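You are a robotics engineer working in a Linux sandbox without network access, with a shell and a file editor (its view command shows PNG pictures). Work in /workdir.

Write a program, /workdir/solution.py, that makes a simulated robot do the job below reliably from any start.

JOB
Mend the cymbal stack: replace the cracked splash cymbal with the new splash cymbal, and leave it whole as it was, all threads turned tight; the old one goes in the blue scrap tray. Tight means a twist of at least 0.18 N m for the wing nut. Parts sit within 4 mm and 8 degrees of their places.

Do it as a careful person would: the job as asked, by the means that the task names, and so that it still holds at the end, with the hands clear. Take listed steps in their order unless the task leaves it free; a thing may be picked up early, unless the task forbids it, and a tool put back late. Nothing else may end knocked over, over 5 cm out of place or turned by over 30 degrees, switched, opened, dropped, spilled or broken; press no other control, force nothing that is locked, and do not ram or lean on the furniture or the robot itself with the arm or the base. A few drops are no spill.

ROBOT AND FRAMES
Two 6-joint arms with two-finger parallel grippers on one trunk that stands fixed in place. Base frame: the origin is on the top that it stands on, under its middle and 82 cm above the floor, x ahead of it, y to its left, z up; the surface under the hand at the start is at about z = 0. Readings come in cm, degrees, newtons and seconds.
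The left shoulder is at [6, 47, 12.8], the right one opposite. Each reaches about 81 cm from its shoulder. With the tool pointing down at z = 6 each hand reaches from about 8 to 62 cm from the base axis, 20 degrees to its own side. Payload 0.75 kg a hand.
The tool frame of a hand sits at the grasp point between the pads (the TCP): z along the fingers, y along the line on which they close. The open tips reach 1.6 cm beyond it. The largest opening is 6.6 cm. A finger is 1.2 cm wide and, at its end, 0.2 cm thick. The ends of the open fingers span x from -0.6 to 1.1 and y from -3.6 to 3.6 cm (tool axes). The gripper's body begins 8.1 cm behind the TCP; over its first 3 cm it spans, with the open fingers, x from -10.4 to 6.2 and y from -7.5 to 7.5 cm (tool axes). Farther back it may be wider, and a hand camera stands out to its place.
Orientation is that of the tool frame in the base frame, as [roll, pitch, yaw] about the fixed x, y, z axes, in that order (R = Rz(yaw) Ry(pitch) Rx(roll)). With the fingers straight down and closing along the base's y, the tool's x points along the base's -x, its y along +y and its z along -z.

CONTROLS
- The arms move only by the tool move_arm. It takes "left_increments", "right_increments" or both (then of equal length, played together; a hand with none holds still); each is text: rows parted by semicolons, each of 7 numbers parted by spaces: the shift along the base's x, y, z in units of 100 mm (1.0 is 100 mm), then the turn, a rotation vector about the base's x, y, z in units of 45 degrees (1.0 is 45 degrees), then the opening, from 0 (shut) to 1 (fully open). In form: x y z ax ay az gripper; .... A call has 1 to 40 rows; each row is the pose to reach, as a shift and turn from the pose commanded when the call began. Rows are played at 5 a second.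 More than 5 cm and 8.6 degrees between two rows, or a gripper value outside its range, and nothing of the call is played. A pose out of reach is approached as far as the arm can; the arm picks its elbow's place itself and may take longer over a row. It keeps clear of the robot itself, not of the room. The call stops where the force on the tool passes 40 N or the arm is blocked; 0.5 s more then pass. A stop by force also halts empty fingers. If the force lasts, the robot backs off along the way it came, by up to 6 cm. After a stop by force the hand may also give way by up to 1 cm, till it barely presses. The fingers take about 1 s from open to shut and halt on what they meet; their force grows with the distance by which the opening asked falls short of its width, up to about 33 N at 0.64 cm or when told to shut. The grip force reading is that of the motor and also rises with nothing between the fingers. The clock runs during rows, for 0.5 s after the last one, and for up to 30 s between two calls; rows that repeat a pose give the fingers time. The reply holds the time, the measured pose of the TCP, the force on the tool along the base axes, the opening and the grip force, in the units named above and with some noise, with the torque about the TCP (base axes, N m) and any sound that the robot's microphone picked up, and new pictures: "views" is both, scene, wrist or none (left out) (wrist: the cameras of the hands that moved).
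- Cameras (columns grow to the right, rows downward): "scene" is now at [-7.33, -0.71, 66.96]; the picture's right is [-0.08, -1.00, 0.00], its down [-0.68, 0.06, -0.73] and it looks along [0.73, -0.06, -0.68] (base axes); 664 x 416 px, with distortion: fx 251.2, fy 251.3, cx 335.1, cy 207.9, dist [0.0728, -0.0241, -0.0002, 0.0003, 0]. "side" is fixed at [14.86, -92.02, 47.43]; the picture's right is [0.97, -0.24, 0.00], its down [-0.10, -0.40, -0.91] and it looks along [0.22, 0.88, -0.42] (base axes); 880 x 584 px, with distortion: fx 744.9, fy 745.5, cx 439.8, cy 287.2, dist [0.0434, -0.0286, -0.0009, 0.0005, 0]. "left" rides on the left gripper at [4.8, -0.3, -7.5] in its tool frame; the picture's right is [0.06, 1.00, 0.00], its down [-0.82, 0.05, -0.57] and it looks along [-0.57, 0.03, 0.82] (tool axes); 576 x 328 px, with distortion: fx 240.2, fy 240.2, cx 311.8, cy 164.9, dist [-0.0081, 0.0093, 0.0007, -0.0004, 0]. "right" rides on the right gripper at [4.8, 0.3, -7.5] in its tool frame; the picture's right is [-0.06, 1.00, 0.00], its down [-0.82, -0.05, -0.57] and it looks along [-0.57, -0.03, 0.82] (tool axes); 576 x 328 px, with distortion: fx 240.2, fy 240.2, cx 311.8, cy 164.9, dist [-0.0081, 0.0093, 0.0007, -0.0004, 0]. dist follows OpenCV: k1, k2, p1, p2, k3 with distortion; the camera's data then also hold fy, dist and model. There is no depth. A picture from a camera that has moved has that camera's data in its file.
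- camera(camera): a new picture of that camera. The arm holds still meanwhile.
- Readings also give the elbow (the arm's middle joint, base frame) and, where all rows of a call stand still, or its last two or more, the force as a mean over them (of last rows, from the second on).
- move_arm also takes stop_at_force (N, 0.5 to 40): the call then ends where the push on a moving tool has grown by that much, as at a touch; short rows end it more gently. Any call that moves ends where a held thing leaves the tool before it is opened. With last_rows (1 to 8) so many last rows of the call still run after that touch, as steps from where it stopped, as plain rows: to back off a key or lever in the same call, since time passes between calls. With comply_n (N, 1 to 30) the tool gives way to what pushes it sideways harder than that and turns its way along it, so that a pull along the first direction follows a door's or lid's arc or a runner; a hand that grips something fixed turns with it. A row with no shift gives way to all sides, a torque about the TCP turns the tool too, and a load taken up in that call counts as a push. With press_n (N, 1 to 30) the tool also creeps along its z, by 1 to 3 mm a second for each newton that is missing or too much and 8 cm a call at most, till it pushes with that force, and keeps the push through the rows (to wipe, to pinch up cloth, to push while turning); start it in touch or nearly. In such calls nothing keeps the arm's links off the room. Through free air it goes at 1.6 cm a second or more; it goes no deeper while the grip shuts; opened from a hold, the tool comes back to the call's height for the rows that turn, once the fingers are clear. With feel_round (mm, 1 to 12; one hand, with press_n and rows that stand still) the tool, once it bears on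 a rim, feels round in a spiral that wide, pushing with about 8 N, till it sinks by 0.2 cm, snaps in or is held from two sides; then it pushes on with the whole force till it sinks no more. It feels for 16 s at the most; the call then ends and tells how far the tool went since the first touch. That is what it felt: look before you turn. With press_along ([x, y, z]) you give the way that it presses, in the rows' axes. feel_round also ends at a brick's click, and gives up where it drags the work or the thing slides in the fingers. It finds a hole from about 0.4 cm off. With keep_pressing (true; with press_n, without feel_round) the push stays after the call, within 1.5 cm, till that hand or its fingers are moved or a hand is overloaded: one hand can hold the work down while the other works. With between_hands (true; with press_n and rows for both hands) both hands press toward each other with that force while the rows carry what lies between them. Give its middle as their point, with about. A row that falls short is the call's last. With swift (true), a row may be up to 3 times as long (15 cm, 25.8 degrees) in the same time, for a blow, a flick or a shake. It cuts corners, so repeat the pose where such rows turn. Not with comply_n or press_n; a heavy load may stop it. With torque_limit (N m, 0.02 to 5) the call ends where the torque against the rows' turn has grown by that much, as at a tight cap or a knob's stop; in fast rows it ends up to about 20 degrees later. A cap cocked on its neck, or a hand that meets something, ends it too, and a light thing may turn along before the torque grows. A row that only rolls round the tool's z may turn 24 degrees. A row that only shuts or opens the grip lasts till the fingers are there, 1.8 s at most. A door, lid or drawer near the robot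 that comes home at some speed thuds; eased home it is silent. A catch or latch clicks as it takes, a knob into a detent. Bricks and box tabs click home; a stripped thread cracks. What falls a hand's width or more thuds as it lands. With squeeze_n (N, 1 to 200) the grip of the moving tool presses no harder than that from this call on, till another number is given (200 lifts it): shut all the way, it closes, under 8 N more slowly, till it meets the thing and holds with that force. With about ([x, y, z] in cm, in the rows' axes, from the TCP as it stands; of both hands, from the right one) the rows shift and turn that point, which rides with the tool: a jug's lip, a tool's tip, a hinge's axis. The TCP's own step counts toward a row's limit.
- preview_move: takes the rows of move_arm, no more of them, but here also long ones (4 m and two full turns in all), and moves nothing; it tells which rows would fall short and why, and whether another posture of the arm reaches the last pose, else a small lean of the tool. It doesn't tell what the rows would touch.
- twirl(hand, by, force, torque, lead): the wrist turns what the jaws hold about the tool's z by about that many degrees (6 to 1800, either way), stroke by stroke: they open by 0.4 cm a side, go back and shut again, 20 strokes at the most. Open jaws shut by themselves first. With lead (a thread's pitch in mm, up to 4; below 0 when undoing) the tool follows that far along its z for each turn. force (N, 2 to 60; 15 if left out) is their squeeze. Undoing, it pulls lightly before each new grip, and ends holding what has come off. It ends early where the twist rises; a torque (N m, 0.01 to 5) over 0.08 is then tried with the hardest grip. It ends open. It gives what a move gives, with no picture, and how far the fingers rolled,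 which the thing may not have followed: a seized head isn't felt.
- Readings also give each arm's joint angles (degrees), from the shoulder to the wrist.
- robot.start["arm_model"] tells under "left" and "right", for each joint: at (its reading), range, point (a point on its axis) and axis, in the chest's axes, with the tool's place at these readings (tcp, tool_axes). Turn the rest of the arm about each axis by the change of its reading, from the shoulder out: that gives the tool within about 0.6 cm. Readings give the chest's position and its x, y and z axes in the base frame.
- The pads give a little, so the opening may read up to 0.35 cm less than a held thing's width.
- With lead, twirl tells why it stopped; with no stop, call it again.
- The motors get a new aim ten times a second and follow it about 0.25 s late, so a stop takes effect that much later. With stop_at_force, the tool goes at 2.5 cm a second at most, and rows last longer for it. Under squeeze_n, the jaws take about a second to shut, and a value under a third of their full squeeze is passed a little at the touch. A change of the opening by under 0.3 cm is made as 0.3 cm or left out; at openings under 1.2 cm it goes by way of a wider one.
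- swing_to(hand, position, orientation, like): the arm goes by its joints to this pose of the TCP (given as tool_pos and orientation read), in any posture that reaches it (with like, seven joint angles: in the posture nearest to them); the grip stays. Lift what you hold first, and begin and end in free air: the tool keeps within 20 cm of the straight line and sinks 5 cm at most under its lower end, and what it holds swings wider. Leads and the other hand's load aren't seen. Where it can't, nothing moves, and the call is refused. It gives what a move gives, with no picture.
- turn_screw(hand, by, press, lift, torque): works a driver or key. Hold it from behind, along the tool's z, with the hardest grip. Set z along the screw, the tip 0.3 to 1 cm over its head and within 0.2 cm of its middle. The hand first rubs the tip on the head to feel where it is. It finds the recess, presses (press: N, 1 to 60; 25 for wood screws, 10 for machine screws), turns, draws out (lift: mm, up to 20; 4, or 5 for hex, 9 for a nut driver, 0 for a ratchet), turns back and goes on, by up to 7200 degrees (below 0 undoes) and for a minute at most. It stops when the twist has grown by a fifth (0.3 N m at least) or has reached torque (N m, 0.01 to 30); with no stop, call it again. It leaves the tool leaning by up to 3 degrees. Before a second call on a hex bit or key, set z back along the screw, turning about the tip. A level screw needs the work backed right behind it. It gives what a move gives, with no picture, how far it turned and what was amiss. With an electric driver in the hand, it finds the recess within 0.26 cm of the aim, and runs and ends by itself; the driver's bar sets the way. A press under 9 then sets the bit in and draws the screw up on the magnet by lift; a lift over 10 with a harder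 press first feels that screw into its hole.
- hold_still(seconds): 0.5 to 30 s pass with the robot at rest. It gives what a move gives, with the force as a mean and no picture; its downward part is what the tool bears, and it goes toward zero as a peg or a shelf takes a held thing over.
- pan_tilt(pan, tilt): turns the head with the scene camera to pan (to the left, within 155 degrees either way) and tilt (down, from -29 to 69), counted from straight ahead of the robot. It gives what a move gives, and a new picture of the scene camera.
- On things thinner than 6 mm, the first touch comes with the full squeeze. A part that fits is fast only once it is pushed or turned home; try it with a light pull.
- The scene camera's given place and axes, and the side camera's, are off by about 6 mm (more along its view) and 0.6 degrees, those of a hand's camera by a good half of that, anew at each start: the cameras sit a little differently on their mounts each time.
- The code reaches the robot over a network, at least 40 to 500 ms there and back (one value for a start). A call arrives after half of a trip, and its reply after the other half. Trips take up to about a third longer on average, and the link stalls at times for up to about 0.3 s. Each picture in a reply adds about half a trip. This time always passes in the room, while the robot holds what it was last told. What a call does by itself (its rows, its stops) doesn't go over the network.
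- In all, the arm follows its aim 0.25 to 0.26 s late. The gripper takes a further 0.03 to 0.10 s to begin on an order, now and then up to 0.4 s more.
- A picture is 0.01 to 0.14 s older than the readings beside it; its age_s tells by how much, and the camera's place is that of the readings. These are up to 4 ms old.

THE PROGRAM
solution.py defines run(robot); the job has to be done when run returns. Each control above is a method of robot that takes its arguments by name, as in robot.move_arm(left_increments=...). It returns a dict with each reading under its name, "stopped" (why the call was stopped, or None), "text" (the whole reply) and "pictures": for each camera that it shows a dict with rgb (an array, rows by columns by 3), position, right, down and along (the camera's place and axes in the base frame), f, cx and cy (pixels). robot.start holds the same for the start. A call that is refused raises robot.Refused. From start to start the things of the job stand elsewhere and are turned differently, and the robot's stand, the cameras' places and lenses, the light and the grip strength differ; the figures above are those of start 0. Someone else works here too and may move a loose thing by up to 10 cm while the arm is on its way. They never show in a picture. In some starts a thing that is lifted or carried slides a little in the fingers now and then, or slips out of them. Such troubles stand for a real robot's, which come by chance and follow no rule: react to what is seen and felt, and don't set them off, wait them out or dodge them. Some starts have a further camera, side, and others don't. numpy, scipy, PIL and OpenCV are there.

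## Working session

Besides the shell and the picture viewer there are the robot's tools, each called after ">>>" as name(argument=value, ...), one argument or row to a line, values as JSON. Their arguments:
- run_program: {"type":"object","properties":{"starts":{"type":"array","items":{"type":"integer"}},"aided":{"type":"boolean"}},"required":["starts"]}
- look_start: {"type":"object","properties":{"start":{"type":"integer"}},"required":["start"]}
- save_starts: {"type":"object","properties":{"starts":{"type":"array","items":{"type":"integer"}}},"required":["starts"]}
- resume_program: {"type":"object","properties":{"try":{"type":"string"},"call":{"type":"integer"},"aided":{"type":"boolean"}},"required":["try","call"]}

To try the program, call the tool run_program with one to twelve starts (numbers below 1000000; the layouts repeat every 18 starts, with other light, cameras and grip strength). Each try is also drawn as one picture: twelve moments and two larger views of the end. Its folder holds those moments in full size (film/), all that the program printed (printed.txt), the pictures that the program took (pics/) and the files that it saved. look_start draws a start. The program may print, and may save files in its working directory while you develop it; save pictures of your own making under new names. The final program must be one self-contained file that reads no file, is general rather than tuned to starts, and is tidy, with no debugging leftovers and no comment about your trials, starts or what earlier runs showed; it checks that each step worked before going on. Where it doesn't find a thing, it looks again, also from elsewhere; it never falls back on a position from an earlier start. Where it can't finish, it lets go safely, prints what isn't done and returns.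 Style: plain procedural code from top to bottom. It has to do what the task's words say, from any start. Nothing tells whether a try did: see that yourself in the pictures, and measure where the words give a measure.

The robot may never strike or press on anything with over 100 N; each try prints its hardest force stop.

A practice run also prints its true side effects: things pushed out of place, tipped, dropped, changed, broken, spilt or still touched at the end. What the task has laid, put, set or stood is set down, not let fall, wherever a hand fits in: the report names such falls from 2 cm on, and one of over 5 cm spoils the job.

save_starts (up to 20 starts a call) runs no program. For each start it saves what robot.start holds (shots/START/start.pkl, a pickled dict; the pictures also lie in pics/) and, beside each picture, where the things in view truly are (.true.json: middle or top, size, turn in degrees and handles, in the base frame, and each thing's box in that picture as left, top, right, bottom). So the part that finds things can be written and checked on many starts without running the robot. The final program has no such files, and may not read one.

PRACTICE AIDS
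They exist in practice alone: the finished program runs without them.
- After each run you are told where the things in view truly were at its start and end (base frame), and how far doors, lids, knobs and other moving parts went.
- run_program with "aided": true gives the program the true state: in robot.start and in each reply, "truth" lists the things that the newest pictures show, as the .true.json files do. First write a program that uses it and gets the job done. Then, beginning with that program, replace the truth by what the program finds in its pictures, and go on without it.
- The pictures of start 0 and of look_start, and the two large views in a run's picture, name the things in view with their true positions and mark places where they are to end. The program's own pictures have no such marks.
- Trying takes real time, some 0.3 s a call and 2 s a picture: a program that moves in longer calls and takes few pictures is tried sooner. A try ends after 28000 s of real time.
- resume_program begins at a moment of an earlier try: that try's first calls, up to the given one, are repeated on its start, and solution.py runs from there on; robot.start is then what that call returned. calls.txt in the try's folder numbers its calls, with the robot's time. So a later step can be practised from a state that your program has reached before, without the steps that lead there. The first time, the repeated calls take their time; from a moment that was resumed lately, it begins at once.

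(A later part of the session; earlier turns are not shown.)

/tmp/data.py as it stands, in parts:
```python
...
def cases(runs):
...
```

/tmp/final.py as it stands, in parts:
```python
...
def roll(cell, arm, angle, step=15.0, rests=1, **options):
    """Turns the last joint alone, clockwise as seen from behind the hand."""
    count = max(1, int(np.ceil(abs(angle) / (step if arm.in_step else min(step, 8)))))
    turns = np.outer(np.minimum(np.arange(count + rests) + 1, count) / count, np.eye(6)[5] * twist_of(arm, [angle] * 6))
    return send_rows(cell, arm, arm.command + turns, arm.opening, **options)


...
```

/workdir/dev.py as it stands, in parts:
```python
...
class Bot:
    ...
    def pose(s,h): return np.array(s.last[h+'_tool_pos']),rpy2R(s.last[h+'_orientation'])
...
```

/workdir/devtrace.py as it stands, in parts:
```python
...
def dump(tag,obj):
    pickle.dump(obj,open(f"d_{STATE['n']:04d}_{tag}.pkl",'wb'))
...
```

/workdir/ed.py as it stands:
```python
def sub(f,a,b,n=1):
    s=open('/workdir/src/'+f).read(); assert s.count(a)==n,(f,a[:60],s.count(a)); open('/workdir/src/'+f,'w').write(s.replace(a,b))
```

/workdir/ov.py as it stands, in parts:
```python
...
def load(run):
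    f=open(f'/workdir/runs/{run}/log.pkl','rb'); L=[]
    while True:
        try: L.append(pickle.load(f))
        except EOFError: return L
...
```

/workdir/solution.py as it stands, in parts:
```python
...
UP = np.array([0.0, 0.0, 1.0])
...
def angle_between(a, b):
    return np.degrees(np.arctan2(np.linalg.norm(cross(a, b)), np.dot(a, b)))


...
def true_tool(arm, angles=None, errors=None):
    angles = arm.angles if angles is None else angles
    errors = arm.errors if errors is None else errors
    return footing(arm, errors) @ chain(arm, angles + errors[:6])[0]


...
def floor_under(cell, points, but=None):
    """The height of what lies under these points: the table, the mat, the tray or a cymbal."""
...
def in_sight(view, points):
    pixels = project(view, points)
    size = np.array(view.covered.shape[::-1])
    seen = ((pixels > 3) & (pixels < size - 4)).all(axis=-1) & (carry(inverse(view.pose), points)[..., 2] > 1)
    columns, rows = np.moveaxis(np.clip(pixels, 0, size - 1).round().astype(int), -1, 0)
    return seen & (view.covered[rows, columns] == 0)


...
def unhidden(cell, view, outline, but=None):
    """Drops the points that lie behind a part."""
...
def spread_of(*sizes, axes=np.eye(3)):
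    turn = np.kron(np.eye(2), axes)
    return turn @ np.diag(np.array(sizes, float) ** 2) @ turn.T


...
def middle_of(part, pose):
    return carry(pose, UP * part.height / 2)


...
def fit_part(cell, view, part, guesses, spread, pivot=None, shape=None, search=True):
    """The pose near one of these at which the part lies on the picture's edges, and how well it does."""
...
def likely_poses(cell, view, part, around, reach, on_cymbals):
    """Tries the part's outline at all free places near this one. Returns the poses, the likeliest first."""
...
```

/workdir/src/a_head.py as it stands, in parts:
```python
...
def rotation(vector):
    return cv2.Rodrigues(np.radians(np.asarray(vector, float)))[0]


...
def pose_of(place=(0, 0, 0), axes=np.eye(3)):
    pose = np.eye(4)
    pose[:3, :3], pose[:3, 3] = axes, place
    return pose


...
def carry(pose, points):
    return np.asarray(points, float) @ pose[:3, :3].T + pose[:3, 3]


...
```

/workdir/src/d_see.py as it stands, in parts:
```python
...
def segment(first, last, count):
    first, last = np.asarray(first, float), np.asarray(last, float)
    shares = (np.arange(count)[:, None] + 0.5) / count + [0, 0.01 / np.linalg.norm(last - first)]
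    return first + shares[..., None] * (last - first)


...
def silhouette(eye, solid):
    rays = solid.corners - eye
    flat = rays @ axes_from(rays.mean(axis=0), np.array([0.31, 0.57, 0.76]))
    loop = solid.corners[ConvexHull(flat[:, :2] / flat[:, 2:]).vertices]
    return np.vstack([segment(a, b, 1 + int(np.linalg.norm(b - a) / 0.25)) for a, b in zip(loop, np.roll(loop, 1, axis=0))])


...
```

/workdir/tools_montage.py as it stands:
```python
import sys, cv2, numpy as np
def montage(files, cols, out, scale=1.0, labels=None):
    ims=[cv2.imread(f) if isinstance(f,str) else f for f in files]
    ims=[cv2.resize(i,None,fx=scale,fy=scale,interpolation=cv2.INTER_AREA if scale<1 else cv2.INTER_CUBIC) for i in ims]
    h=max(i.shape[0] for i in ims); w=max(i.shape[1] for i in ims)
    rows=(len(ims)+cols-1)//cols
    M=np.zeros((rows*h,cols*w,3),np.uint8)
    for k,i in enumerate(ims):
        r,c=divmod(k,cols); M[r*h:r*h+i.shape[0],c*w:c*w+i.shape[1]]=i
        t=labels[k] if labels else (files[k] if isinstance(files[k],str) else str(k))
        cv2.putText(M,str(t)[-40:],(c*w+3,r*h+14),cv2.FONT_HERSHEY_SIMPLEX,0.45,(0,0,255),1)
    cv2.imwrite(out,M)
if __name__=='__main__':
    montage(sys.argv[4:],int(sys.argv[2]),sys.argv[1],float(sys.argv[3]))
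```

View /workdir/v/m.png

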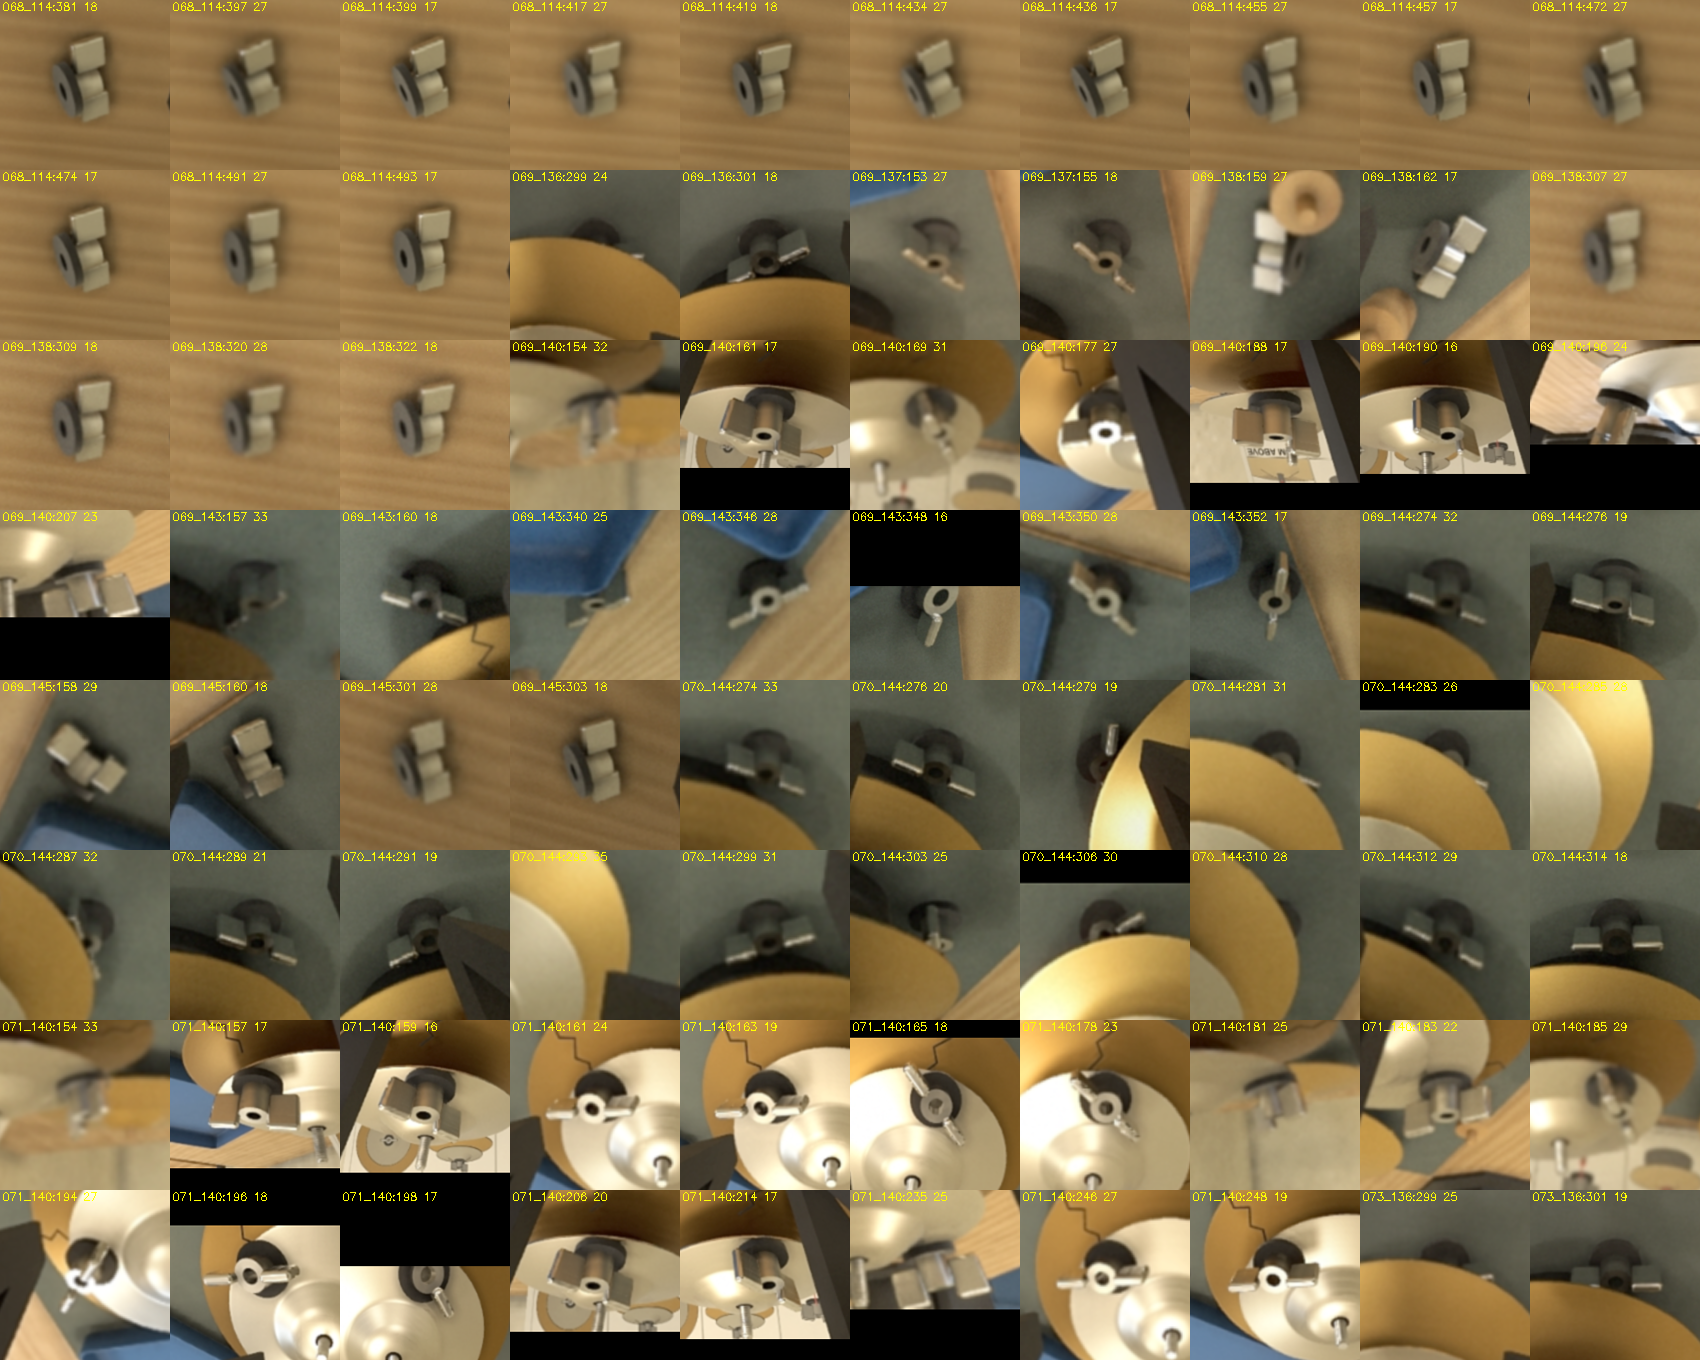

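```bash
cd /workdir && grep -n "def aimed_at" -A10 src/*.py; cat src/g_handle.py
```

```text
src/e_learn.py:93:def aimed_at(target, axes, distance, aside=20.0):
src/e_learn.py-94-    """The tool pose with these axes whose camera sees the target above the fingertips."""
src/e_learn.py-95-    sight = axes @ [-np.sin(np.radians(aside)), 0, np.cos(np.radians(aside))]
src/e_learn.py-96-    return pose_of(target - distance * sight - axes @ [4.8, 0, -7.5], axes)
src/e_learn.py-97-
src/e_learn.py-98-
src/e_learn.py-99-def rest_pose(arm):
src/e_learn.py-100-    return pose_of((24, 37 * arm.side, 30), tool_axes(0, 90, 0))
src/e_learn.py-101-
src/e_learn.py-102-
src/e_learn.py-103-def learn_arm(cell, arm):
# ------------------------------------------------------------------------ taking and setting down

def plan_of(poses, room=9.0, **details):
    return SimpleNamespace(poses=poses, room=room, **details)


def roomiest(cell, arm, plans, enough):
    """The first of these plans whose tool poses all leave enough room, else the roomiest."""
    best = plan_of([], 0.6)
    for plan in plans:
        path = []
        for pose in plan.poses:
            angles = angles_for(arm, pose) if plan.room > best.room else None
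            if angles is None or (path and np.abs(angles - path[-1]).max() > 60):
                break
            plan.room = min(plan.room, clearance(cell, arm, angles, fingers=False))
            path.append(angles)
        if len(path) == len(plan.poses) and plan.room > best.room:
            best = plan
        if best.room >= enough:
            break
    return best


def best_plan(cell, arm, plans, enough=2.5):
    best = roomiest(cell, arm, plans, enough)
    trace("plan", arm.name, {k: v for k, v in vars(best).items() if np.isscalar(v)})  #dev
    if not best.poses:
        raise Missed(f"the {arm.name} arm has no room for the next move")
    return best


def azimuths(arm, place, step=15, first=0):
    """All headings of the hand, from the one straight out from the shoulder."""
    outward = azimuth_of(place - arm.points[0]) + first
    return [outward + turn for turn in sorted(range(-180, 180, step), key=abs)]


def backed(pose, distance):
    return pose @ pose_of((0, 0, -distance))


def held_at(part, place, azimuth, tilt=0.0):
    """The tool pose that holds the part's entry at this place, its far side tilted down."""
    x, z = part.in_hand[0, :3], part.in_hand[2, :3]
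    ahead = z if abs(z[2]) < 0.95 else -x
    axes = rotation(heading(azimuth + 90) * tilt) @ rotation(UP * (azimuth - azimuth_of(ahead)))
    return pose_of(place - axes[:, 2] * part.entry, axes) @ inverse(part.in_hand)


def take_hold(cell, arm, part, in_hand, widths):
    """Shuts the fingers, and checks by their opening that the part is between them."""
    opening = arm.opening
    set_fingers(cell, arm, 0.0, rows=4, squeeze_n=200 if part.is_cymbal else part.squeeze)
    trace("shut", part.name, arm.width, cell.reply[arm.name + "_gripper_force"])  #dev
    if not widths[0] < arm.width < widths[1]:
        set_fingers(cell, arm, opening)
        return False
    note_held(arm, part, in_hand)
    return True


def finger_room(cell, part, poses, opening):
    points = np.vstack([carry(pose, both_fingers(6.6 * opening)) for pose in poses])
    if (points[:, 2] - floor_under(cell, points, but=part)).min() < 0.15:
        return 0.0
    return 9.0 if on_rod(cell, part) and not part.is_cymbal else 3 * things_gaps(cell, points, but=part).min()


def tip_height(cell, pose):
    """How far the open fingertips are above the ground."""
    points = carry(pose, both_fingers(6.6))
    return (points[:, 2] - floor_under(cell, points)).min()


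# A grip names the point between the pads, how far the hand stays back from it, and the widths to expect.
FELT_SIDE, FELT_TIPS = ((0, 0, 1.5), 0.9, (2.3, 3.6)), ((0, 0, 1.4), 1.3, (2.3, 3.6))
WING_ENDS, WING_FACES = ((0, 0, 1.8), 0.5, (4.8, 5.5)), ((0, -2.0, 1.9), 0.8, (0.25, 0.7))
CROSSWISE = ((0, 0, 1.3), 0.9, (1.5, 3.6))


def grip_ways(cell, arm, part):
    """Ways to grip the felt or the nut: the part's turn, the hand's attitude, the grip and the most room it counts for.

    A part that has fallen over is gripped from as near its top as may be, or else crosswise. In a tight
    place the hand may come askew: the part then turns a little as the fingers shut.
    """
    if lean_of(part) > UPRIGHT:
        level, grip = turning((0, -lean_of(part), 0)), FELT_SIDE if part is cell.felt else WING_ENDS
        turns = list(product(range(45, 136, 15), (0, 180)))
        return ([(level, (180, pitch, roll), grip, 1.4 - pitch / 300) for pitch, roll in turns]
                + [(level, (90, pitch, roll), CROSSWISE, 0.9) for pitch, roll in turns])
    if part is cell.felt:
        spins = [turning(UP * (azimuth - azimuth_of(part.pose[:3, 0]))) for azimuth in azimuths(arm, part.pose[:3, 3], 10)]
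        return ([(spin, (0, pitch, roll), FELT_SIDE, 9)
                 for roll, pitch, spin in product((0, 180), (60, 75, 45, 90), spins[::2])]
                + [(spin @ turning((skew, 0, 0), FELT_TIPS[0]), (0, pitch, 0), FELT_TIPS, 1.2 - abs(skew) / 100)
                   for skew, pitch, spin in product((0, 15, -15), (60, 48, 36), spins)])
    turns = list(product((0, 180), (90, 75, 60, 48, 36), (np.eye(4), turning(UP * 180))))
    return ([(turn, (0, pitch, roll), WING_ENDS, 9 if pitch > 40 else 1.4) for roll, pitch, turn in turns]
            + [(turn, (90, pitch, roll), WING_FACES, 1.3 if roll else 1.1) for roll, pitch, turn in turns]
            + [(turn @ turning(UP * skew, grip[0]), (azimuth, pitch, roll), grip, 1.0 - abs(skew) / 200)
               for azimuth, grip, skews in ((0, WING_ENDS, (12, -12)), (90, WING_FACES, (15, -15, 30, -30, 45, -45)))
               for skew in skews for roll, pitch, turn in turns])


def way_out(cell, part, pose):
    """The hand's way from this grip into the open: up the rod, or out from under the cymbals' rims and back."""
    if on_rod(cell, part):
        return [shifted(pose, UP * (ROD_TOP + 2.5 - part.pose[2, 3]))]
    outward = (middle_of(part, part.pose) - on_stand(cell, 0)[:3, 3]) * [1, 1, 0]
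    lacking = SPLASH.radius + part.radius + 1.2 - np.linalg.norm(outward) if part.pose[2, 3] < SPLASH_RIM else 0
    raised = shifted(pose, UP * 0.8 + unit(outward) * max(0, lacking))
    return [shifted(pose, UP * 0.8), raised, backed(raised, 2.5), backed(raised, 5)]


def small_grips(cell, arm, part):
    outward = azimuth_of(cell.board[:3, 3] - arm.points[0])
    for margin, (turn, attitude, (middle, back, widths), merit) in product((1.6, 0.8), grip_ways(cell, arm, part)):
        spin = turn if lean_of(part) <= UPRIGHT else np.eye(4)
        pose = part.pose @ backed(pose_of(carry(spin, middle), turn[:3, :3] @ tool_axes(*attitude)), back)
        pose = shifted(pose, UP * max(0, 0.25 - tip_height(cell, pose)))
        opening, away = min(1.0, (widths[1] + margin) / 6.6), way_out(cell, part, pose)
        room = min(merit, 2 * margin, finger_room(cell, part, [pose, backed(pose, 2), backed(pose, 4)], opening))
        if room > 0:
            past_rod = pose_of(on_stand(cell, ROD_TOP + 5)[:3, 3] + 3 * heading(outward), tool_axes(outward, *attitude[1:]))
            carried = np.vstack([carry(other @ inverse(pose) @ part.pose, part.hull) for other in away[-2:]])
            room = min(room, 1.5 + room_at(cell, arm, past_rod, fingers=False), 3 * things_gaps(cell, carried, but=part).min())
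            yield plan_of([backed(pose, 5), pose] + away, room, spin=spin, opening=opening, widths=widths)


def pick_small(cell, arm, part):
    plan = best_plan(cell, arm, small_grips(cell, arm, part))
    expected = part.pose
    travel(cell, arm, plan.poses[0], plan.opening)
    if not see_again(cell, look(cell, arm.name), part):
        part.pose = None
        raise Missed(f"the {part.name} is not where it was")
    if np.linalg.norm(part.pose[:3, 3] - expected[:3, 3]) > 0.8:
        raise Missed(f"the {part.name} has moved")
    hover, grip = (part.pose @ inverse(expected) @ pose for pose in plan.poses[:2])
    glide(cell, arm, backed(grip, 2.5), grip, step=0.6)
    settle(cell, arm, grip, (0.12, 0.12, 0.2))
    set_fingers(cell, arm, min(plan.opening, (plan.widths[1] + 0.4) / 6.6))
    away, step = way_out(cell, part, true_tool(arm)), 0.3 if on_rod(cell, part) else 0.5
    in_hand, middle = inverse(true_tool(arm)) @ part.pose @ plan.spin, UP * part.height / 2
    if part is cell.felt and in_hand[2, 2] > 0:
        in_hand = in_hand @ turning((0, 180, 0), middle)
    if not take_hold(cell, arm, part, shifted(in_hand, carry(in_hand, middle) * [0, -1, 0]), plan.widths):
        glide(cell, arm, hover)
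        raise Missed(f"the fingers missed the {part.name}")
    glide(cell, arm, *away, step=step)
    see_held(cell, arm)


def loose(arm):
    """The opening that frees the part in the fingers."""
    return min(1.0, (arm.width + 2.2) / 6.6)


def lean_in_hand(part):
    return angle_between(part.in_hand[:3, 2], -UP)


def grounded(cell, part, pose):
    """The tool pose that sets the part, turned as in this pose, on the ground, or as near it as the fingertips allow."""
    tool, lowest = pose @ inverse(part.in_hand), carry(pose, part.corners)[:, 2].min()
    return shifted(tool, UP * max(pose[2, 3] - lowest, 0.2 - tip_height(cell, tool)))


def parking_poses(cell, arm):
    """Poses in which to set the held part down, each with the most room that it counts for.

    A part that is held askew goes to the open table, as upright as may be or with its top to the side.
    """
    part = arm.held
    if lean_in_hand(part) > UPRIGHT:
        spot = on_board(cell, 5, 48 * arm.side, 0)[:3, 3]
        for tilt, azimuth, spin in product((12, 25, 40, 90, 114, 180), azimuths(arm, spot, 30, 105), (0, 180)):
            yield pose_of(spot) @ turning(UP * azimuth) @ turning((0, tilt, 0)) @ turning(UP * spin), 1.6 - tilt / 300
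        return
    for y in (1, -7, 6) if part is cell.felt else (-7, 6.5, 1):
        spot = on_board(cell, -13, y, MAT_TOP)[:3, 3]
        for azimuth in azimuths(arm, spot):
            yield held_at(part, spot, azimuth) @ part.in_hand, 2 * things_gaps(cell, part.hull + spot).min()


def park(cell, arm):
    """Stands the nut or the felt on the mat in front of the stack."""
    part, plans = arm.held, []
    for rest, room in parking_poses(cell, arm):
        pose = grounded(cell, part, rest)
        room = min(room, finger_room(cell, part, [shifted(pose, UP * 0.3)], loose(arm)))
        plans.append(plan_of([shifted(pose, UP * 4), pose, backed(pose, 5)], room, rest=rest))
    plan = best_plan(cell, arm, plans)
    travel(cell, arm, plan.poses[0])
    see_held(cell, arm)
    pose = grounded(cell, part, plan.rest)
    glide(cell, arm, shifted(pose, UP * 0.5))
    settle(cell, arm, shifted(pose, UP * 0.5), (0.3, 0.3, 0.2))
    glide(cell, arm, shifted(pose, -UP * 0.15), step=0.2)
    release_small(cell, arm, plan.rest[2, 3])


def release_small(cell, arm, height):
    part, tool = arm.held, true_tool(arm)
    pose = tool @ part.in_hand
    stands = angle_between(pose[:3, 2], UP) < UPRIGHT
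    let_go(arm, pose_of([*pose[:2, 3], height], rotation(UP * azimuth_of(pose[:3, 0]))) if stands else None)
    set_fingers(cell, arm, loose(arm))
    glide(cell, arm, backed(tool, 5), step=0.7)
    if stands and not see_again(cell, look(cell, arm.name), part):
        part.pose = None
        raise Missed(f"the {part.name} did not stay where it was set")
    if stands and abs(part.pose[2, 3] - height) < 0.5:
        part.pose[2, 3] = height


# A cymbal is pinched by its rim, one finger under it. It is tipped for this, so that the hand
# stays above the table. If it sags in the pinch it is tipped farther, but no more than is needed:
# each tilt comes with the most room that it is credited with.

TIP = 20.0
TILTS = {TIP: 9.0, 24.0: 1.3, 28.0: 1.2, 33.0: 1.1, 40.0: 1.0}
PINCH_WIDTHS = (0.07, 0.45)


def pinch_on(part, azimuth, roll):
    """The tool's pose in the frame of a cymbal that it pinches."""
    axes = tool_axes(azimuth, -part.slope, roll)
    return pose_of(-part.radius * heading(azimuth) + axes[:, 2] * 0.6, axes)


def lower_tip_at(tip, azimuth, pitch, roll):
    """The pose of the open hand whose lower fingertip is at this place."""
    axes = tool_axes(azimuth, pitch, roll)
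    return pose_of(tip - axes @ [0, -3.3 * np.sign(axes[2, 1]), 1.6], axes)


def scoop_poses(part, pose, azimuth, pitch, roll):
    """The open hand's way to having its lower fingertip under the rim of a resting cymbal."""
    ahead = unit(heading(azimuth) - pose[:3, 2] * (heading(azimuth) @ pose[:3, 2]))
    tip = pose[:3, 3] + ahead * (2.0 - part.radius) - UP * (0.45 + 2.0 * np.tan(np.radians(pitch)))
    under = lower_tip_at(tip, azimuth, pitch, roll)
    return [shifted(under, UP * 4 - 3 * heading(azimuth)), shifted(under, -3 * heading(azimuth)), under]


def cymbal_grips(cell, part, headings):
    entry = carry(part.pose, UP * part.entry)
    lift = ROD_TOP + 3 - entry[2] if on_rod(cell, part) else 7
    for azimuth, pitch, roll in product(headings, (18, 26), (90, -90)):
        tipping = turning(heading(azimuth + 90) * TIP, entry + 1.5 * heading(azimuth))
        pinch = tipping @ pose_of(entry - UP * part.entry) @ pinch_on(part, azimuth, roll)
        poses = scoop_poses(part, part.pose, azimuth, pitch, roll) + [pinch, shifted(pinch, UP * lift)]
        yield plan_of(poses, azimuth=azimuth, pitch=pitch, roll=roll)


def see_cymbal(cell, arm, part, lean):
    if not any(see_again(cell, look(cell, name), part, 0.2, lean) for name in (arm.name, "scene")):
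        part.pose = None
        raise Missed(f"the {part.name} is not where it should be")


def pick_cymbal(cell, arm, part):
    headings = [-arm.side * (90 + turn) for turn in sorted(range(-60, 61, 10), key=abs)]
    plan = best_plan(cell, arm, cymbal_grips(cell, part, headings))
    travel(cell, arm, plan.poses[0], 1.0)
    see_cymbal(cell, arm, part, 3.0)
    plan = next(other for other in cymbal_grips(cell, part, [plan.azimuth])
                if (other.pitch, other.roll) == (plan.pitch, plan.roll))
    hover, before, under, pinch, lifted = plan.poses
    glide(cell, arm, before)
    settle(cell, arm, before, (0.2, 0.2, 0.15))
    glide(cell, arm, under, step=0.5)
    glide(cell, arm, pinch, opening=0.4, step=0.4)
    if not take_hold(cell, arm, part, inverse(pinch_on(part, plan.azimuth, plan.roll)), PINCH_WIDTHS):
        glide(cell, arm, under, before, hover, opening=1.0, step=0.5)
        raise Missed(f"the fingers missed the {part.name}")
    part.roll = plan.roll
    glide(cell, arm, lifted, step=0.3)


def thread_onto_rod(cell, arm, over_rod):
    """Lowers the held part's hole over the rod's end, feeling round for it if it catches there."""
    part = arm.held
    glide(cell, arm, over_rod(ROD_TOP + 1.3), step=0.6)
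    see_held(cell, arm)
    glide(cell, arm, over_rod(ROD_TOP + 0.4), step=0.25)
    settle(cell, arm, over_rod(ROD_TOP + 0.4), (0.07, 0.07, 0.25), carry(part.in_hand, UP * part.entry))
    in_hand, pressing = part.in_hand, over_rod(ROD_TOP - 1.0)
    glide(cell, arm, pressing, step=0.2)
    for radius in (0.25, 0.4, 0.55, None):
        see_held(cell, arm)
        trace("entry", entry_of(cell, part), arm.force)  #dev
        if entry_of(cell, part)[2] < ROD_TOP - 0.5:
            return np.linalg.norm(entry_of(cell, part)[:2]) < 0.6
        if radius:
            glide(cell, arm, *(shifted(pressing, radius * heading(turn)) for turn in range(0, 400, 45)), pressing, step=0.2)
    part.in_hand = in_hand
    return False


def put_on_rod(cell, arm, height):
    """Slides the held part down the rod until it rests at this height, and lets go of it."""
    part = arm.held
    seat, lowest = on_stand(cell, height), height + part.entry + (0.4 if part.is_cymbal else -0.1)

    def over_rod(level, way):
        return held_at(part, on_stand(cell, level)[:3, 3], *way)

    def plans():
        for tilt, azimuth in product(TILTS if part.is_cymbal else [0.0], azimuths(arm, seat[:3, 3], 10)):
            high, low = over_rod(ROD_TOP + 3, (azimuth, tilt)), over_rod(lowest, (azimuth, tilt))
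            away = scoop_poses(part, seat, azimuth, 14, part.roll)[::-1] if part.is_cymbal else [backed(low, 5)]
            yield plan_of([high, low] + away, TILTS.get(tilt, 9.0), way=(azimuth, tilt))

    plan = best_plan(cell, arm, plans(), 2.0 if part.is_cymbal else 2.5)
    travel(cell, arm, plan.poses[0])
    if not thread_onto_rod(cell, arm, lambda level: over_rod(level, plan.way)):
        glide(cell, arm, over_rod(ROD_TOP + 3, plan.way), step=0.4)
        raise Missed(f"the {part.name} did not go over the rod")
    glide(cell, arm, over_rod(lowest, plan.way), step=0.25)
    trace("lowest", entry_of(cell, part), arm.force)  #dev
    if part.is_cymbal:
        let_go(arm, seat)
        set_fingers(cell, arm, 0.5)
        under, before, hover = plan.poses[2:]
        glide(cell, arm, under, opening=1.0, step=0.3)
        glide(cell, arm, before, hover, step=0.6)
        see_cymbal(cell, arm, part, 4.0)
    else:
        release_small(cell, arm, height)
    if not on_rod(cell, part):
        raise Missed(f"the {part.name} is not on the rod")


def nudge_level(cell, arm, part):
    """A cymbal lies askew while its hole hangs on the rod's sleeve: a push at its low side frees it."""
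    stand_by(cell, other_arm(cell, arm))
    for push in range(5):
        lean = part.pose[:3, 2]
        if angle_between(lean, UP) < 2.5:
            return
        low = unit(lean * [1, 1, 0])
        rim = on_stand(cell, part.pose[2, 3] - part.radius * (lean @ low))[:3, 3] + low * part.radius
        plans = []
        for pitch, azimuth in product((70, 55, 85), azimuths(arm, rim)):
            axes = tool_axes(azimuth, pitch, 0)
            fingers = both_fingers(0) @ axes.T
            fingers -= UP * (fingers[:, 2].min() + 0.7)
            pose = pose_of(rim + fingers[0] - axes @ FINGER[0] - low * (fingers[fingers[:, 2] < 0.4] @ low).min(), axes)
            poses = [shifted(pose, low + UP * 4), shifted(pose, low), shifted(pose, -low * (0.55 + 0.15 * push))]
            plans.append(plan_of(poses, finger_room(cell, part, poses, 0.0)))
        above, beside, pushing = best_plan(cell, arm, plans).poses
        travel(cell, arm, above, 0.0)
        glide(cell, arm, beside, step=0.6)
        settle(cell, arm, beside, (0.2, 0.2, 0.15), UP * 1.6)
        glide(cell, arm, pushing, step=0.15)
        trace("push", carry(inverse(cell.board), carry(true_tool(arm), UP * 1.6)), carry(inverse(cell.board), carry(pushing, UP * 1.6)))  #dev
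        glide(cell, arm, beside, above, step=0.5)
        stand_by(cell, arm)
        if not see_again(cell, look(cell, "scene"), part, 0.2, 3.0, [on_stand(cell, part.seat), part.pose]):
            break
    raise Missed(f"the {part.name} does not lie level")


def stand_by(cell, arm):
    """Takes the hand, with what it holds, out of the other hand's way."""
    x, y, z = true_tool(arm)[:3, 3]
    if y * arm.side > 30 and z > 24 and (arm.held or arm.opening == 1):
        return None
    if not arm.held:
        return travel(cell, arm, rest_pose(arm), 1.0)
    places = [np.array([x, y * arm.side, z]) for z in (24, 28) for y in (32, 26) for x in (30, 34)]
    plans = (plan_of([held_at(arm.held, place, azimuth, 35)]) for place in places for azimuth in azimuths(arm, place)[:3])
    return travel(cell, arm, best_plan(cell, arm, plans, 3).poses[0])


def hand_over(cell, giver):
    """Passes the cymbal to the other hand, which pinches the opposite side of its rim."""
    part, taker = giver.held, other_arm(cell, giver)
    stand_by(cell, taker)
    plans = []
    for x, z, turn in product((30, 34, 38), (24, 28), (80, 70, 60)):
        place, azimuth = np.array([x, 0, z]), turn * giver.side
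        pinch = pose_of(place - UP * part.entry) @ pinch_on(part, azimuth, 90)
        if all(room_at(cell, taker, backed(pinch, distance), fingers=False) > 2.5 for distance in (0, 6)):
            plans.append(plan_of([held_at(part, place, -azimuth)], azimuth=azimuth))
    plan = best_plan(cell, giver, plans)
    travel(cell, giver, plan.poses[0])
    see_held(cell, giver)
    pose = pose_now(cell, part)
    grip = pinch_on(part, plan.azimuth, 90)
    pinch = pose_of(pose[:3, 3], axes_from(pose[:3, 2], heading(0))) @ grip
    travel(cell, taker, backed(pinch, 6), 1.0)
    glide(cell, taker, pinch)
    settle(cell, taker, pinch, (0.2, 0.2, 0.15))
    if giver.held is not part or not take_hold(cell, taker, part, inverse(grip), PINCH_WIDTHS):
        glide(cell, taker, backed(pinch, 6))
        raise Missed(f"the {taker.name} hand did not get hold of the {part.name}")
    giver.held, part.roll = None, 90
    set_fingers(cell, giver, 1.0)
    glide(cell, giver, backed(true_tool(giver), 6))


def laying_plans(part, ground, headings):
    """The far rim is set on the ground and the near rim is let down on the lower finger.

    That finger then stands up and leaves toward a corner, where the rim cannot follow it.
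    """
    for tilt, azimuth in product(TILTS, headings):
        ahead, aside = heading(azimuth), heading(azimuth + 90)
        far = ground[:3, 3] + ahead * (part.radius + 0.5)
        near = far - ahead * 2 * part.radius
        down = held_at(part, far, azimuth, tilt + 1)
        rim = carry(down @ part.in_hand, part.hull[:18])
        lowest = rim[rim[:, 2].argmin()]
        down = shifted(down, far - lowest + aside * (aside @ (lowest - rim.mean(axis=0))))
        corners = carry(ground, 0.92 * part.radius * np.array(list(product((-1, 1), (-1, 1), [0]))))
        corner = corners[(corners @ ahead).argmin()]
        tips = [(near + ahead * 2.7 + UP * 0.41 * part.radius, 24), (near + ahead * 1.8 + UP * 2.0, 45),
                (near + ahead + UP * 1.2, 62), (corner + UP * 1.1, 70), (corner + UP * 7, 70)]
        yield plan_of([shifted(down, UP * 6), shifted(down, UP * 0.7), down]
                      + [lower_tip_at(tip, azimuth, pitch, part.roll) for tip, pitch in tips],
                      TILTS[tilt], azimuth=azimuth, ground=ground)


def lay_flat(cell, arm, plan):
    glide(cell, arm, plan.poses[1])
    settle(cell, arm, plan.poses[1], (0.2, 0.2, 0.2))
    glide(cell, arm, plan.poses[2], step=0.2)
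    let_go(arm, plan.ground)
    set_fingers(cell, arm, 0.4)
    for pose in plan.poses[3:]:
        glide(cell, arm, pose, opening=1.0, step=0.5)
    stand_by(cell, arm)


def lay_in_tray(cell, arm):
    part = arm.held

    def plans(*headings):
        return laying_plans(part, cell.tray @ pose_of(UP * TRAY_FLOOR), headings)

    see_held(cell, arm)
    see_tray(cell)
    plan = best_plan(cell, arm, plans(110, 100, 120, 90, 130, 80, 70, 60))
    travel(cell, arm, plan.poses[0])
    see_held(cell, arm)
    moved = see_tray(cell)
    if moved is None or moved > 1.5:
        stand_by(cell, arm)
        raise Missed("the scrap tray is not where it was")
    lay_flat(cell, arm, best_plan(cell, arm, plans(plan.azimuth)))
    if not see_again(cell, look(cell, "scene"), part, 1.0, 2.0) or not in_tray(cell, part):
        raise Missed(f"the {part.name} does not lie flat in the tray")


def lay_aside(cell, arm):
    """Lays the held cymbal on the table beside the board."""
    headings = [-arm.side * turn for turn in range(-60, 121, 30)]
    grounds = [on_board(cell, x, y * arm.side, 0) for y in (50, 55) for x in (5, 10, 0, 15)]
    plan = best_plan(cell, arm, (plan for ground in grounds for plan in laying_plans(arm.held, ground, headings)))
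    travel(cell, arm, plan.poses[0])
    lay_flat(cell, arm, plan)


def back_off(cell, arm):
    """After a mishap: lets go of anything on the rod, and draws the hand back from the work."""
    part = arm.held
    if part and not round_rod(cell, part):
        return
    if part:
        drop = max(0, entry_of(cell, part)[2] - part.seat - part.entry - 0.5)
        play(cell, arm, line_of(arm, [shifted(true_tool(arm), -UP * drop)], 0.3))
        let_go(arm, None)
    if clearance(cell, arm, arm.angles) < 2.5:
        set_fingers(cell, arm, 1.0)
        for distance in (6, 4, 2):
            if room_at(cell, arm, backed(true_tool(arm), distance), fingers=False) > 0.3:
                return glide(cell, arm, backed(true_tool(arm), distance), step=0.6)
```

```bash
cd /workdir && cat > /tmp/c1.py <<'EOF'
import sys,os,copy,time; sys.path.insert(0,'/workdir'); os.chdir('/tmp')
from ov import *
import solution as S
S.note=lambda *a,**k:None; S.trace=lambda *a,**k:None
C=pickle.load(open('/tmp/cases.pkl','rb'))
rng=np.random.default_rng(0)
def tests():
    seen=set()
    for run,n,cell,v,part,true,t in C:
        if part.name!='wing nut': continue
        arm=min(cell.arms.values(),key=lambda a:np.linalg.norm(true_tool(a)[:3,3]-v.pose[:3,3]))
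        ray=true_tool(arm)[:3,:3]@[-np.sin(np.radians(25)),0,np.cos(np.radians(25))]
        aim=v.pose[:3,3]+ray*(13+2*part.radius)
        d=np.linalg.norm(true-v.pose[:3,3])
        vis=bool(in_sight(v,true)) and len(unhidden(cell,v,true[None,None]))>0
        key=(run,tuple(v.pose[:3,3].round(-0).tolist()))
        if key in seen: continue
        seen.add(key)
        if vis and d<23:
            if t['tilt']>100 and run.startswith('068') and n>400: continue
            yield 'pos',run,n,cell,v,part,true,true+np.r_[rng.uniform(-1.5,1.5,2),0],true[2]>5
        elif np.linalg.norm(aim-true)>6 and abs(aim[2]-floor_under(cell,aim)-1.3)<1.2:
            yield 'neg',run,n,cell,v,part,true,aim,aim[2]>4
def fresh(v):
    w=copy.copy(v); w.covered=v.covered.copy(); return w
if __name__=='__main__':
  for kind,run,n,cell,v,part,true,place,onc in tests():
    w=fresh(v); poses=S.likely_poses(cell,w,part,place,0,onc)
    out=[]
    for view,guesses in ((w,poses[:24]),(v,poses[:24]),(v,poses)):
        if not guesses: out.append('none'); continue
        fit=fit_part(cell,view,part,guesses,spread_of(.25,.25,.2,1,1,10))
        out.append('%.2f %3d e%.1f l%3d'%(fit.share,fit.count,np.linalg.norm(middle_of(part,fit.pose)-true),angle_between(fit.pose[:3,2],UP)))
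    print(kind,run[:3]+run[9:],n,'C' if onc else 'G',' | '.join(out),flush=True)
EOF
time python /tmp/c1.py
```

```text
neg 05715 146 C 0.34  70 e11.6 l121 | 0.25  47 e12.2 l  9 | 0.35  73 e10.8 l120
neg 05715 200 C 0.32  70 e11.4 l123 | 0.30  66 e11.3 l123 | 0.33  71 e6.0 l117
neg 05717 150 C 0.52  89 e10.5 l121 | 0.47  86 e9.5 l104 | 0.49 104 e10.7 l125
pos 068114 155 G 0.78 133 e0.1 l179 | 0.77 147 e0.1 l179 | 0.77 147 e0.1 l179
pos 068114 319 G 0.77 135 e0.1 l178 | 0.77 135 e0.1 l178 | 0.77 135 e0.1 l178
pos 068114 340 G 0.78 151 e0.1 l113 | 0.78 151 e0.1 l113 | 0.78 151 e0.1 l113
pos 068114 399 G 0.76 156 e0.3 l114 | 0.76 156 e0.3 l114 | 0.76 156 e0.3 l114
pos 069136 301 G 0.79  82 e0.3 l  1 | 0.79 142 e0.2 l  1 | 0.79 142 e0.2 l  1
pos 069137 155 G 0.80 148 e0.1 l  0 | 0.80 148 e0.1 l  0 | 0.80 148 e0.1 l  0
pos 069138 162 G 0.66 137 e0.2 l114 | 0.65 136 e0.2 l114 | 0.65 136 e0.2 l114
pos 069138 309 G 0.76 154 e0.2 l114 | 0.76 154 e0.2 l114 | 0.76 154 e0.2 l114
neg 069140 158 G 0.30  24 e9.8 l179 | 0.28  41 e9.5 l115 | 0.28  41 e9.5 l115
pos 069140 161 C 0.80  99 e0.1 l 10 | 0.81 159 e0.1 l 10 | 0.81 159 e0.1 l 10
neg 069140 167 G 0.42  41 e13.3 l179 | 0.37  41 e12.5 l179 | 0.37  41 e12.5 l179
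neg 069140 171 G 0.10   9 e16.0 l179 | 0.56 118 e19.8 l104 | 0.56 118 e19.8 l104
neg 069140 173 G 0.12  26 e20.3 l114 | 0.62 128 e15.2 l110 | 0.62 128 e15.2 l110
neg 069140 179 G 0.57  43 e27.1 l177 | 0.32  76 e23.9 l111 | 0.32  76 e23.9 l111
Still running in the background as job /tmp/bash_jobs.1000/ce21f9c8fa75 (pid 13515).
```

```bash
tail -n +18 /tmp/bash_jobs.1000/ce21f9c8fa75/stdout; top -bn1 | head -12
```

```text
neg 069140 181 G 0.57  43 e26.6 l178 | 0.32  70 e23.5 l115 | 0.32  70 e23.5 l115
pos 069140 188 C 0.79  38 e0.1 l 11 | 0.80 148 e0.2 l  9 | 0.80 148 e0.2 l  9
pos 069140 190 C 0.74  80 e0.1 l 10 | 0.78 139 e0.1 l 10 | 0.78 139 e0.1 l 10
neg 069140 194 G 0.33  68 e17.7 l113 | 0.31  67 e17.7 l113 | 0.31  67 e17.7 l113
neg 069140 196 G 0.41  50 e13.2 l179 | 0.28  54 e13.1 l179 | 0.28  54 e13.1 l179
neg 069140 207 G 0.57  12 e14.1 l179 | 0.44  50 e14.1 l178 | 0.44  50 e14.1 l178
neg 069140 213 G 0.39  56 e19.3 l113 | 0.37  76 e19.4 l113 | 0.37  76 e19.4 l113
pos 069143 160 G 0.66 112 e0.1 l  0 | 0.62 116 e0.1 l  0 | 0.62 116 e0.1 l  0
neg 069143 342 G 0.16  30 e18.6 l179 | 0.16  30 e18.6 l179 | 0.16  30 e18.6 l179
neg 069143 344 G 0.18  25 e23.3 l114 | 0.18  25 e23.3 l114 | 0.18  25 e23.3 l114
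pos 069143 348 G 0.80  68 e0.1 l  0 | 0.84  92 e0.1 l  0 | 0.84  92 e0.1 l  0
pos 069143 352 G 0.83 108 e0.1 l  1 | 0.75 158 e0.1 l  0 | 0.75 158 e0.1 l  0
pos 069144 276 G 0.75 113 e0.1 l  0 | 0.75 147 e0.1 l  0 | 0.75 147 e0.1 l  0
pos 069145 160 G 0.79 167 e0.3 l113 | 0.79 172 e0.3 l113 | 0.79 172 e0.3 l113
pos 069145 303 G 0.78 162 e0.2 l114 | 0.78 162 e0.2 l114 | 0.78 162 e0.2 l114
pos 070144 276 G 0.75 126 e0.1 l  0 | 0.72 139 e0.2 l  0 | 0.72 139 e0.2 l  0
pos 070144 279 G 0.76  79 e0.1 l  0 | 0.74 117 e0.1 l  1 | 0.74 117 e0.1 l  1
neg 070144 283 C 0.35  75 e12.5 l 14 | 0.35  75 e12.5 l 14 | 0.40  76 e12.5 l 12
top - 13:05:45 up 13:08,  0 users,  load average: 1.01, 1.07, 0.84
Tasks: 83 total, 2 running, 81 sleep, 0 d-sleep, 0 stopped, 0 zombie
%Cpu(s): 42.9 us,  4.8 sy,  0.0 ni, 47.6 id,  2.4 wa,  0.0 hi,  0.0 si,  2.4 st 
MiB Mem :   3984.7 total,   2621.6 free,   1377.2 used,    219.9 buff/cache     
MiB Swap:      0.0 total,      0.0 free,      0.0 used.   2607.5 avail Mem 

  PID USER      PR  NI    VIRT    RES    SHR S  %CPU  %MEM     TIME+ COMMAND
13518 agent     20   0 1566692   1.1g  48752 R  99.0  27.2  19:56.08 python3.13
    1 root      10 -10   67708  15164  10132 S   0.0   0.4   3:25.15 process_a+
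    2 root      20   0       0      0      0 S   0.0   0.0   0:00.01 kthreadd
    3 root      20   0       0      0      0 S   0.0   0.0   0:00.00 pool_work+
    4 root       0 -20       0      0      0 I   0.0   0.0   0:00.00 kworker/R+
```

```bash
kill -- -$(cat /tmp/bash_jobs.1000/ce21f9c8fa75/pid); cd /workdir && cat > /tmp/p1.py <<'EOF'
import sys,os,copy,time; sys.path.insert(0,'/workdir'); os.chdir('/tmp')
from ov import *
import solution as S, cProfile,pstats
S.note=lambda *a,**k:None; S.trace=lambda *a,**k:None
C=pickle.load(open('/tmp/cases.pkl','rb'))
C=[c for c in C if c[4].name=='wing nut']
keep=[];seen=set()
for c in C:
    run,n,cell,v,part,true,t=c
    key=(run[4:],tuple((v.pose[:3,3]/1.5).round().tolist()))
    if key in seen: continue
    seen.add(key); v.light=None; v.shade=(v.shade*255).round().astype(np.uint8); keep.append(c)
print(len(C),len(keep)); pickle.dump(keep,open('/tmp/nut.pkl','wb'))
run,n,cell,v,part,true,t=next(c for c in keep if c[0]=='069_start144')
v.shade=v.shade.astype(np.float32)/255; v.light=v.shade**2.2
p=cProfile.Profile(); p.enable(); P=S.likely_poses(cell,v,part,true,18,False); fit_part(cell,v,part,P[:6],spread_of(.25,.25,.2,1,1,10)); p.disable()
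pstats.Stats(p).sort_stats('cumtime').print_stats(16)
EOF
python /tmp/p1.py | cut -c1-130
```

```text
168 124
         3542925 function calls (3542923 primitive calls) in 14.823 seconds

   Ordered by: cumulative time
   List reduced from 225 to 16 due to restriction <16>

   ncalls  tottime  percall  cumtime  percall filename:lineno(function)
        1    0.679    0.679   12.128   12.128 /workdir/solution.py:1167(likely_poses)
     1584    0.738    0.000    6.433    0.004 /workdir/solution.py:717(pixels_and_normals)
     1969    1.811    0.001    5.126    0.003 /workdir/solution.py:576(project)
     1416    0.062    0.000    4.075    0.003 /workdir/solution.py:698(outline_of)
    15926    3.298    0.000    3.302    0.000 /workdir/solution.py:75(carry)
     5664    0.780    0.000    3.081    0.001 /workdir/solution.py:691(silhouette)
        1    0.001    0.001    2.695    2.695 /workdir/solution.py:1067(fit_part)
       24    0.022    0.001    2.606    0.109 /workdir/solution.py:794(fit_outline)
        6    0.017    0.003    2.382    0.397 /workdir/solution.py:748(search_outline)
    50995    2.105    0.000    2.105    0.000 {method 'reduce' of 'numpy.ufunc' objects}
     1416    0.242    0.000    1.779    0.001 /workdir/solution.py:733(agreement)
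   107534    0.960    0.000    1.419    0.000 /workdir/solution.py:648(segment)
      192    0.195    0.001    0.637    0.003 /workdir/solution.py:741(moved_points)
     1512    0.014    0.000    0.511    0.000 /workdir/solution.py:674(behind_part)
     1920    0.022    0.000    0.449    0.000 /workdir/solution.py:626(sample)
```

```bash
cd /workdir && cp -r src old/src_1310 && python - <<'EOF'
from ed import sub
sub('a_head.py','''    return np.asarray(points, float) @ pose[:3, :3].T + pose[:3, 3]
''','''    return (np.reshape(points, (-1, 3)) @ pose[:3, :3].T + pose[:3, 3]).reshape(np.shape(points))
''')
sub('d_see.py','''    return np.vstack([segment(a, b, 1 + int(np.linalg.norm(b - a) / 0.25)) for a, b in zip(loop, np.roll(loop, 1, axis=0))])
''','''    sides = np.roll(loop, 1, axis=0) - loop
    lengths = np.linalg.norm(sides, axis=1)
    counts = 1 + (lengths / 0.25).astype(int)
    side = np.repeat(np.arange(len(loop)), counts)
    shares = (np.arange(len(side)) - (counts.cumsum() - counts)[side] + 0.5) / counts[side]
    return loop[side, None] + (shares[:, None] + [0, 0.01] / lengths[side, None])[..., None] * sides[side, None]
''')
EOF
./mk; python /tmp/p1.py | cut -c1-130 | head -18
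python - <<'EOF'
import sys; sys.path.insert(0,'/workdir')
import numpy as np, timeit
from solution import *
P=pose_of((1,2,3),rotation((10,20,30)))
for shape in ((3,),(100,3),(400,70,2,3)):
    x=np.random.rand(*shape)
    print(shape,timeit.timeit(lambda:carry(P,x),number=200)/200*1e6,timeit.timeit(lambda:np.asarray(x,float)@P[:3,:3].T+P[:3,3],number=200)/200*1e6)
EOF
```

```text
168 124
         1345299 function calls (1345297 primitive calls) in 11.679 seconds

   Ordered by: cumulative time
   List reduced from 229 to 16 due to restriction <16>

   ncalls  tottime  percall  cumtime  percall filename:lineno(function)
        1    0.786    0.786    9.342    9.342 /workdir/solution.py:1172(likely_poses)
     1584    0.791    0.000    4.282    0.003 /workdir/solution.py:722(pixels_and_normals)
     1969    1.988    0.001    2.890    0.001 /workdir/solution.py:576(project)
     1416    0.079    0.000    2.657    0.002 /workdir/solution.py:703(outline_of)
        1    0.001    0.001    2.337    2.337 /workdir/solution.py:1072(fit_part)
       24    0.020    0.001    2.276    0.095 /workdir/solution.py:799(fit_outline)
    56659    2.227    0.000    2.227    0.000 {method 'reduce' of 'numpy.ufunc' objects}
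        6    0.018    0.003    2.047    0.341 /workdir/solution.py:753(search_outline)
     1416    0.278    0.000    1.935    0.001 /workdir/solution.py:738(agreement)
     5664    0.889    0.000    1.495    0.000 /workdir/solution.py:691(silhouette)
(3,) 4.439705007825978 2.5380999795743264
(100, 3) 5.360854993341491 3.866955012199469
(400, 70, 2, 3) 1015.3959249873877 3290.333705008379
```

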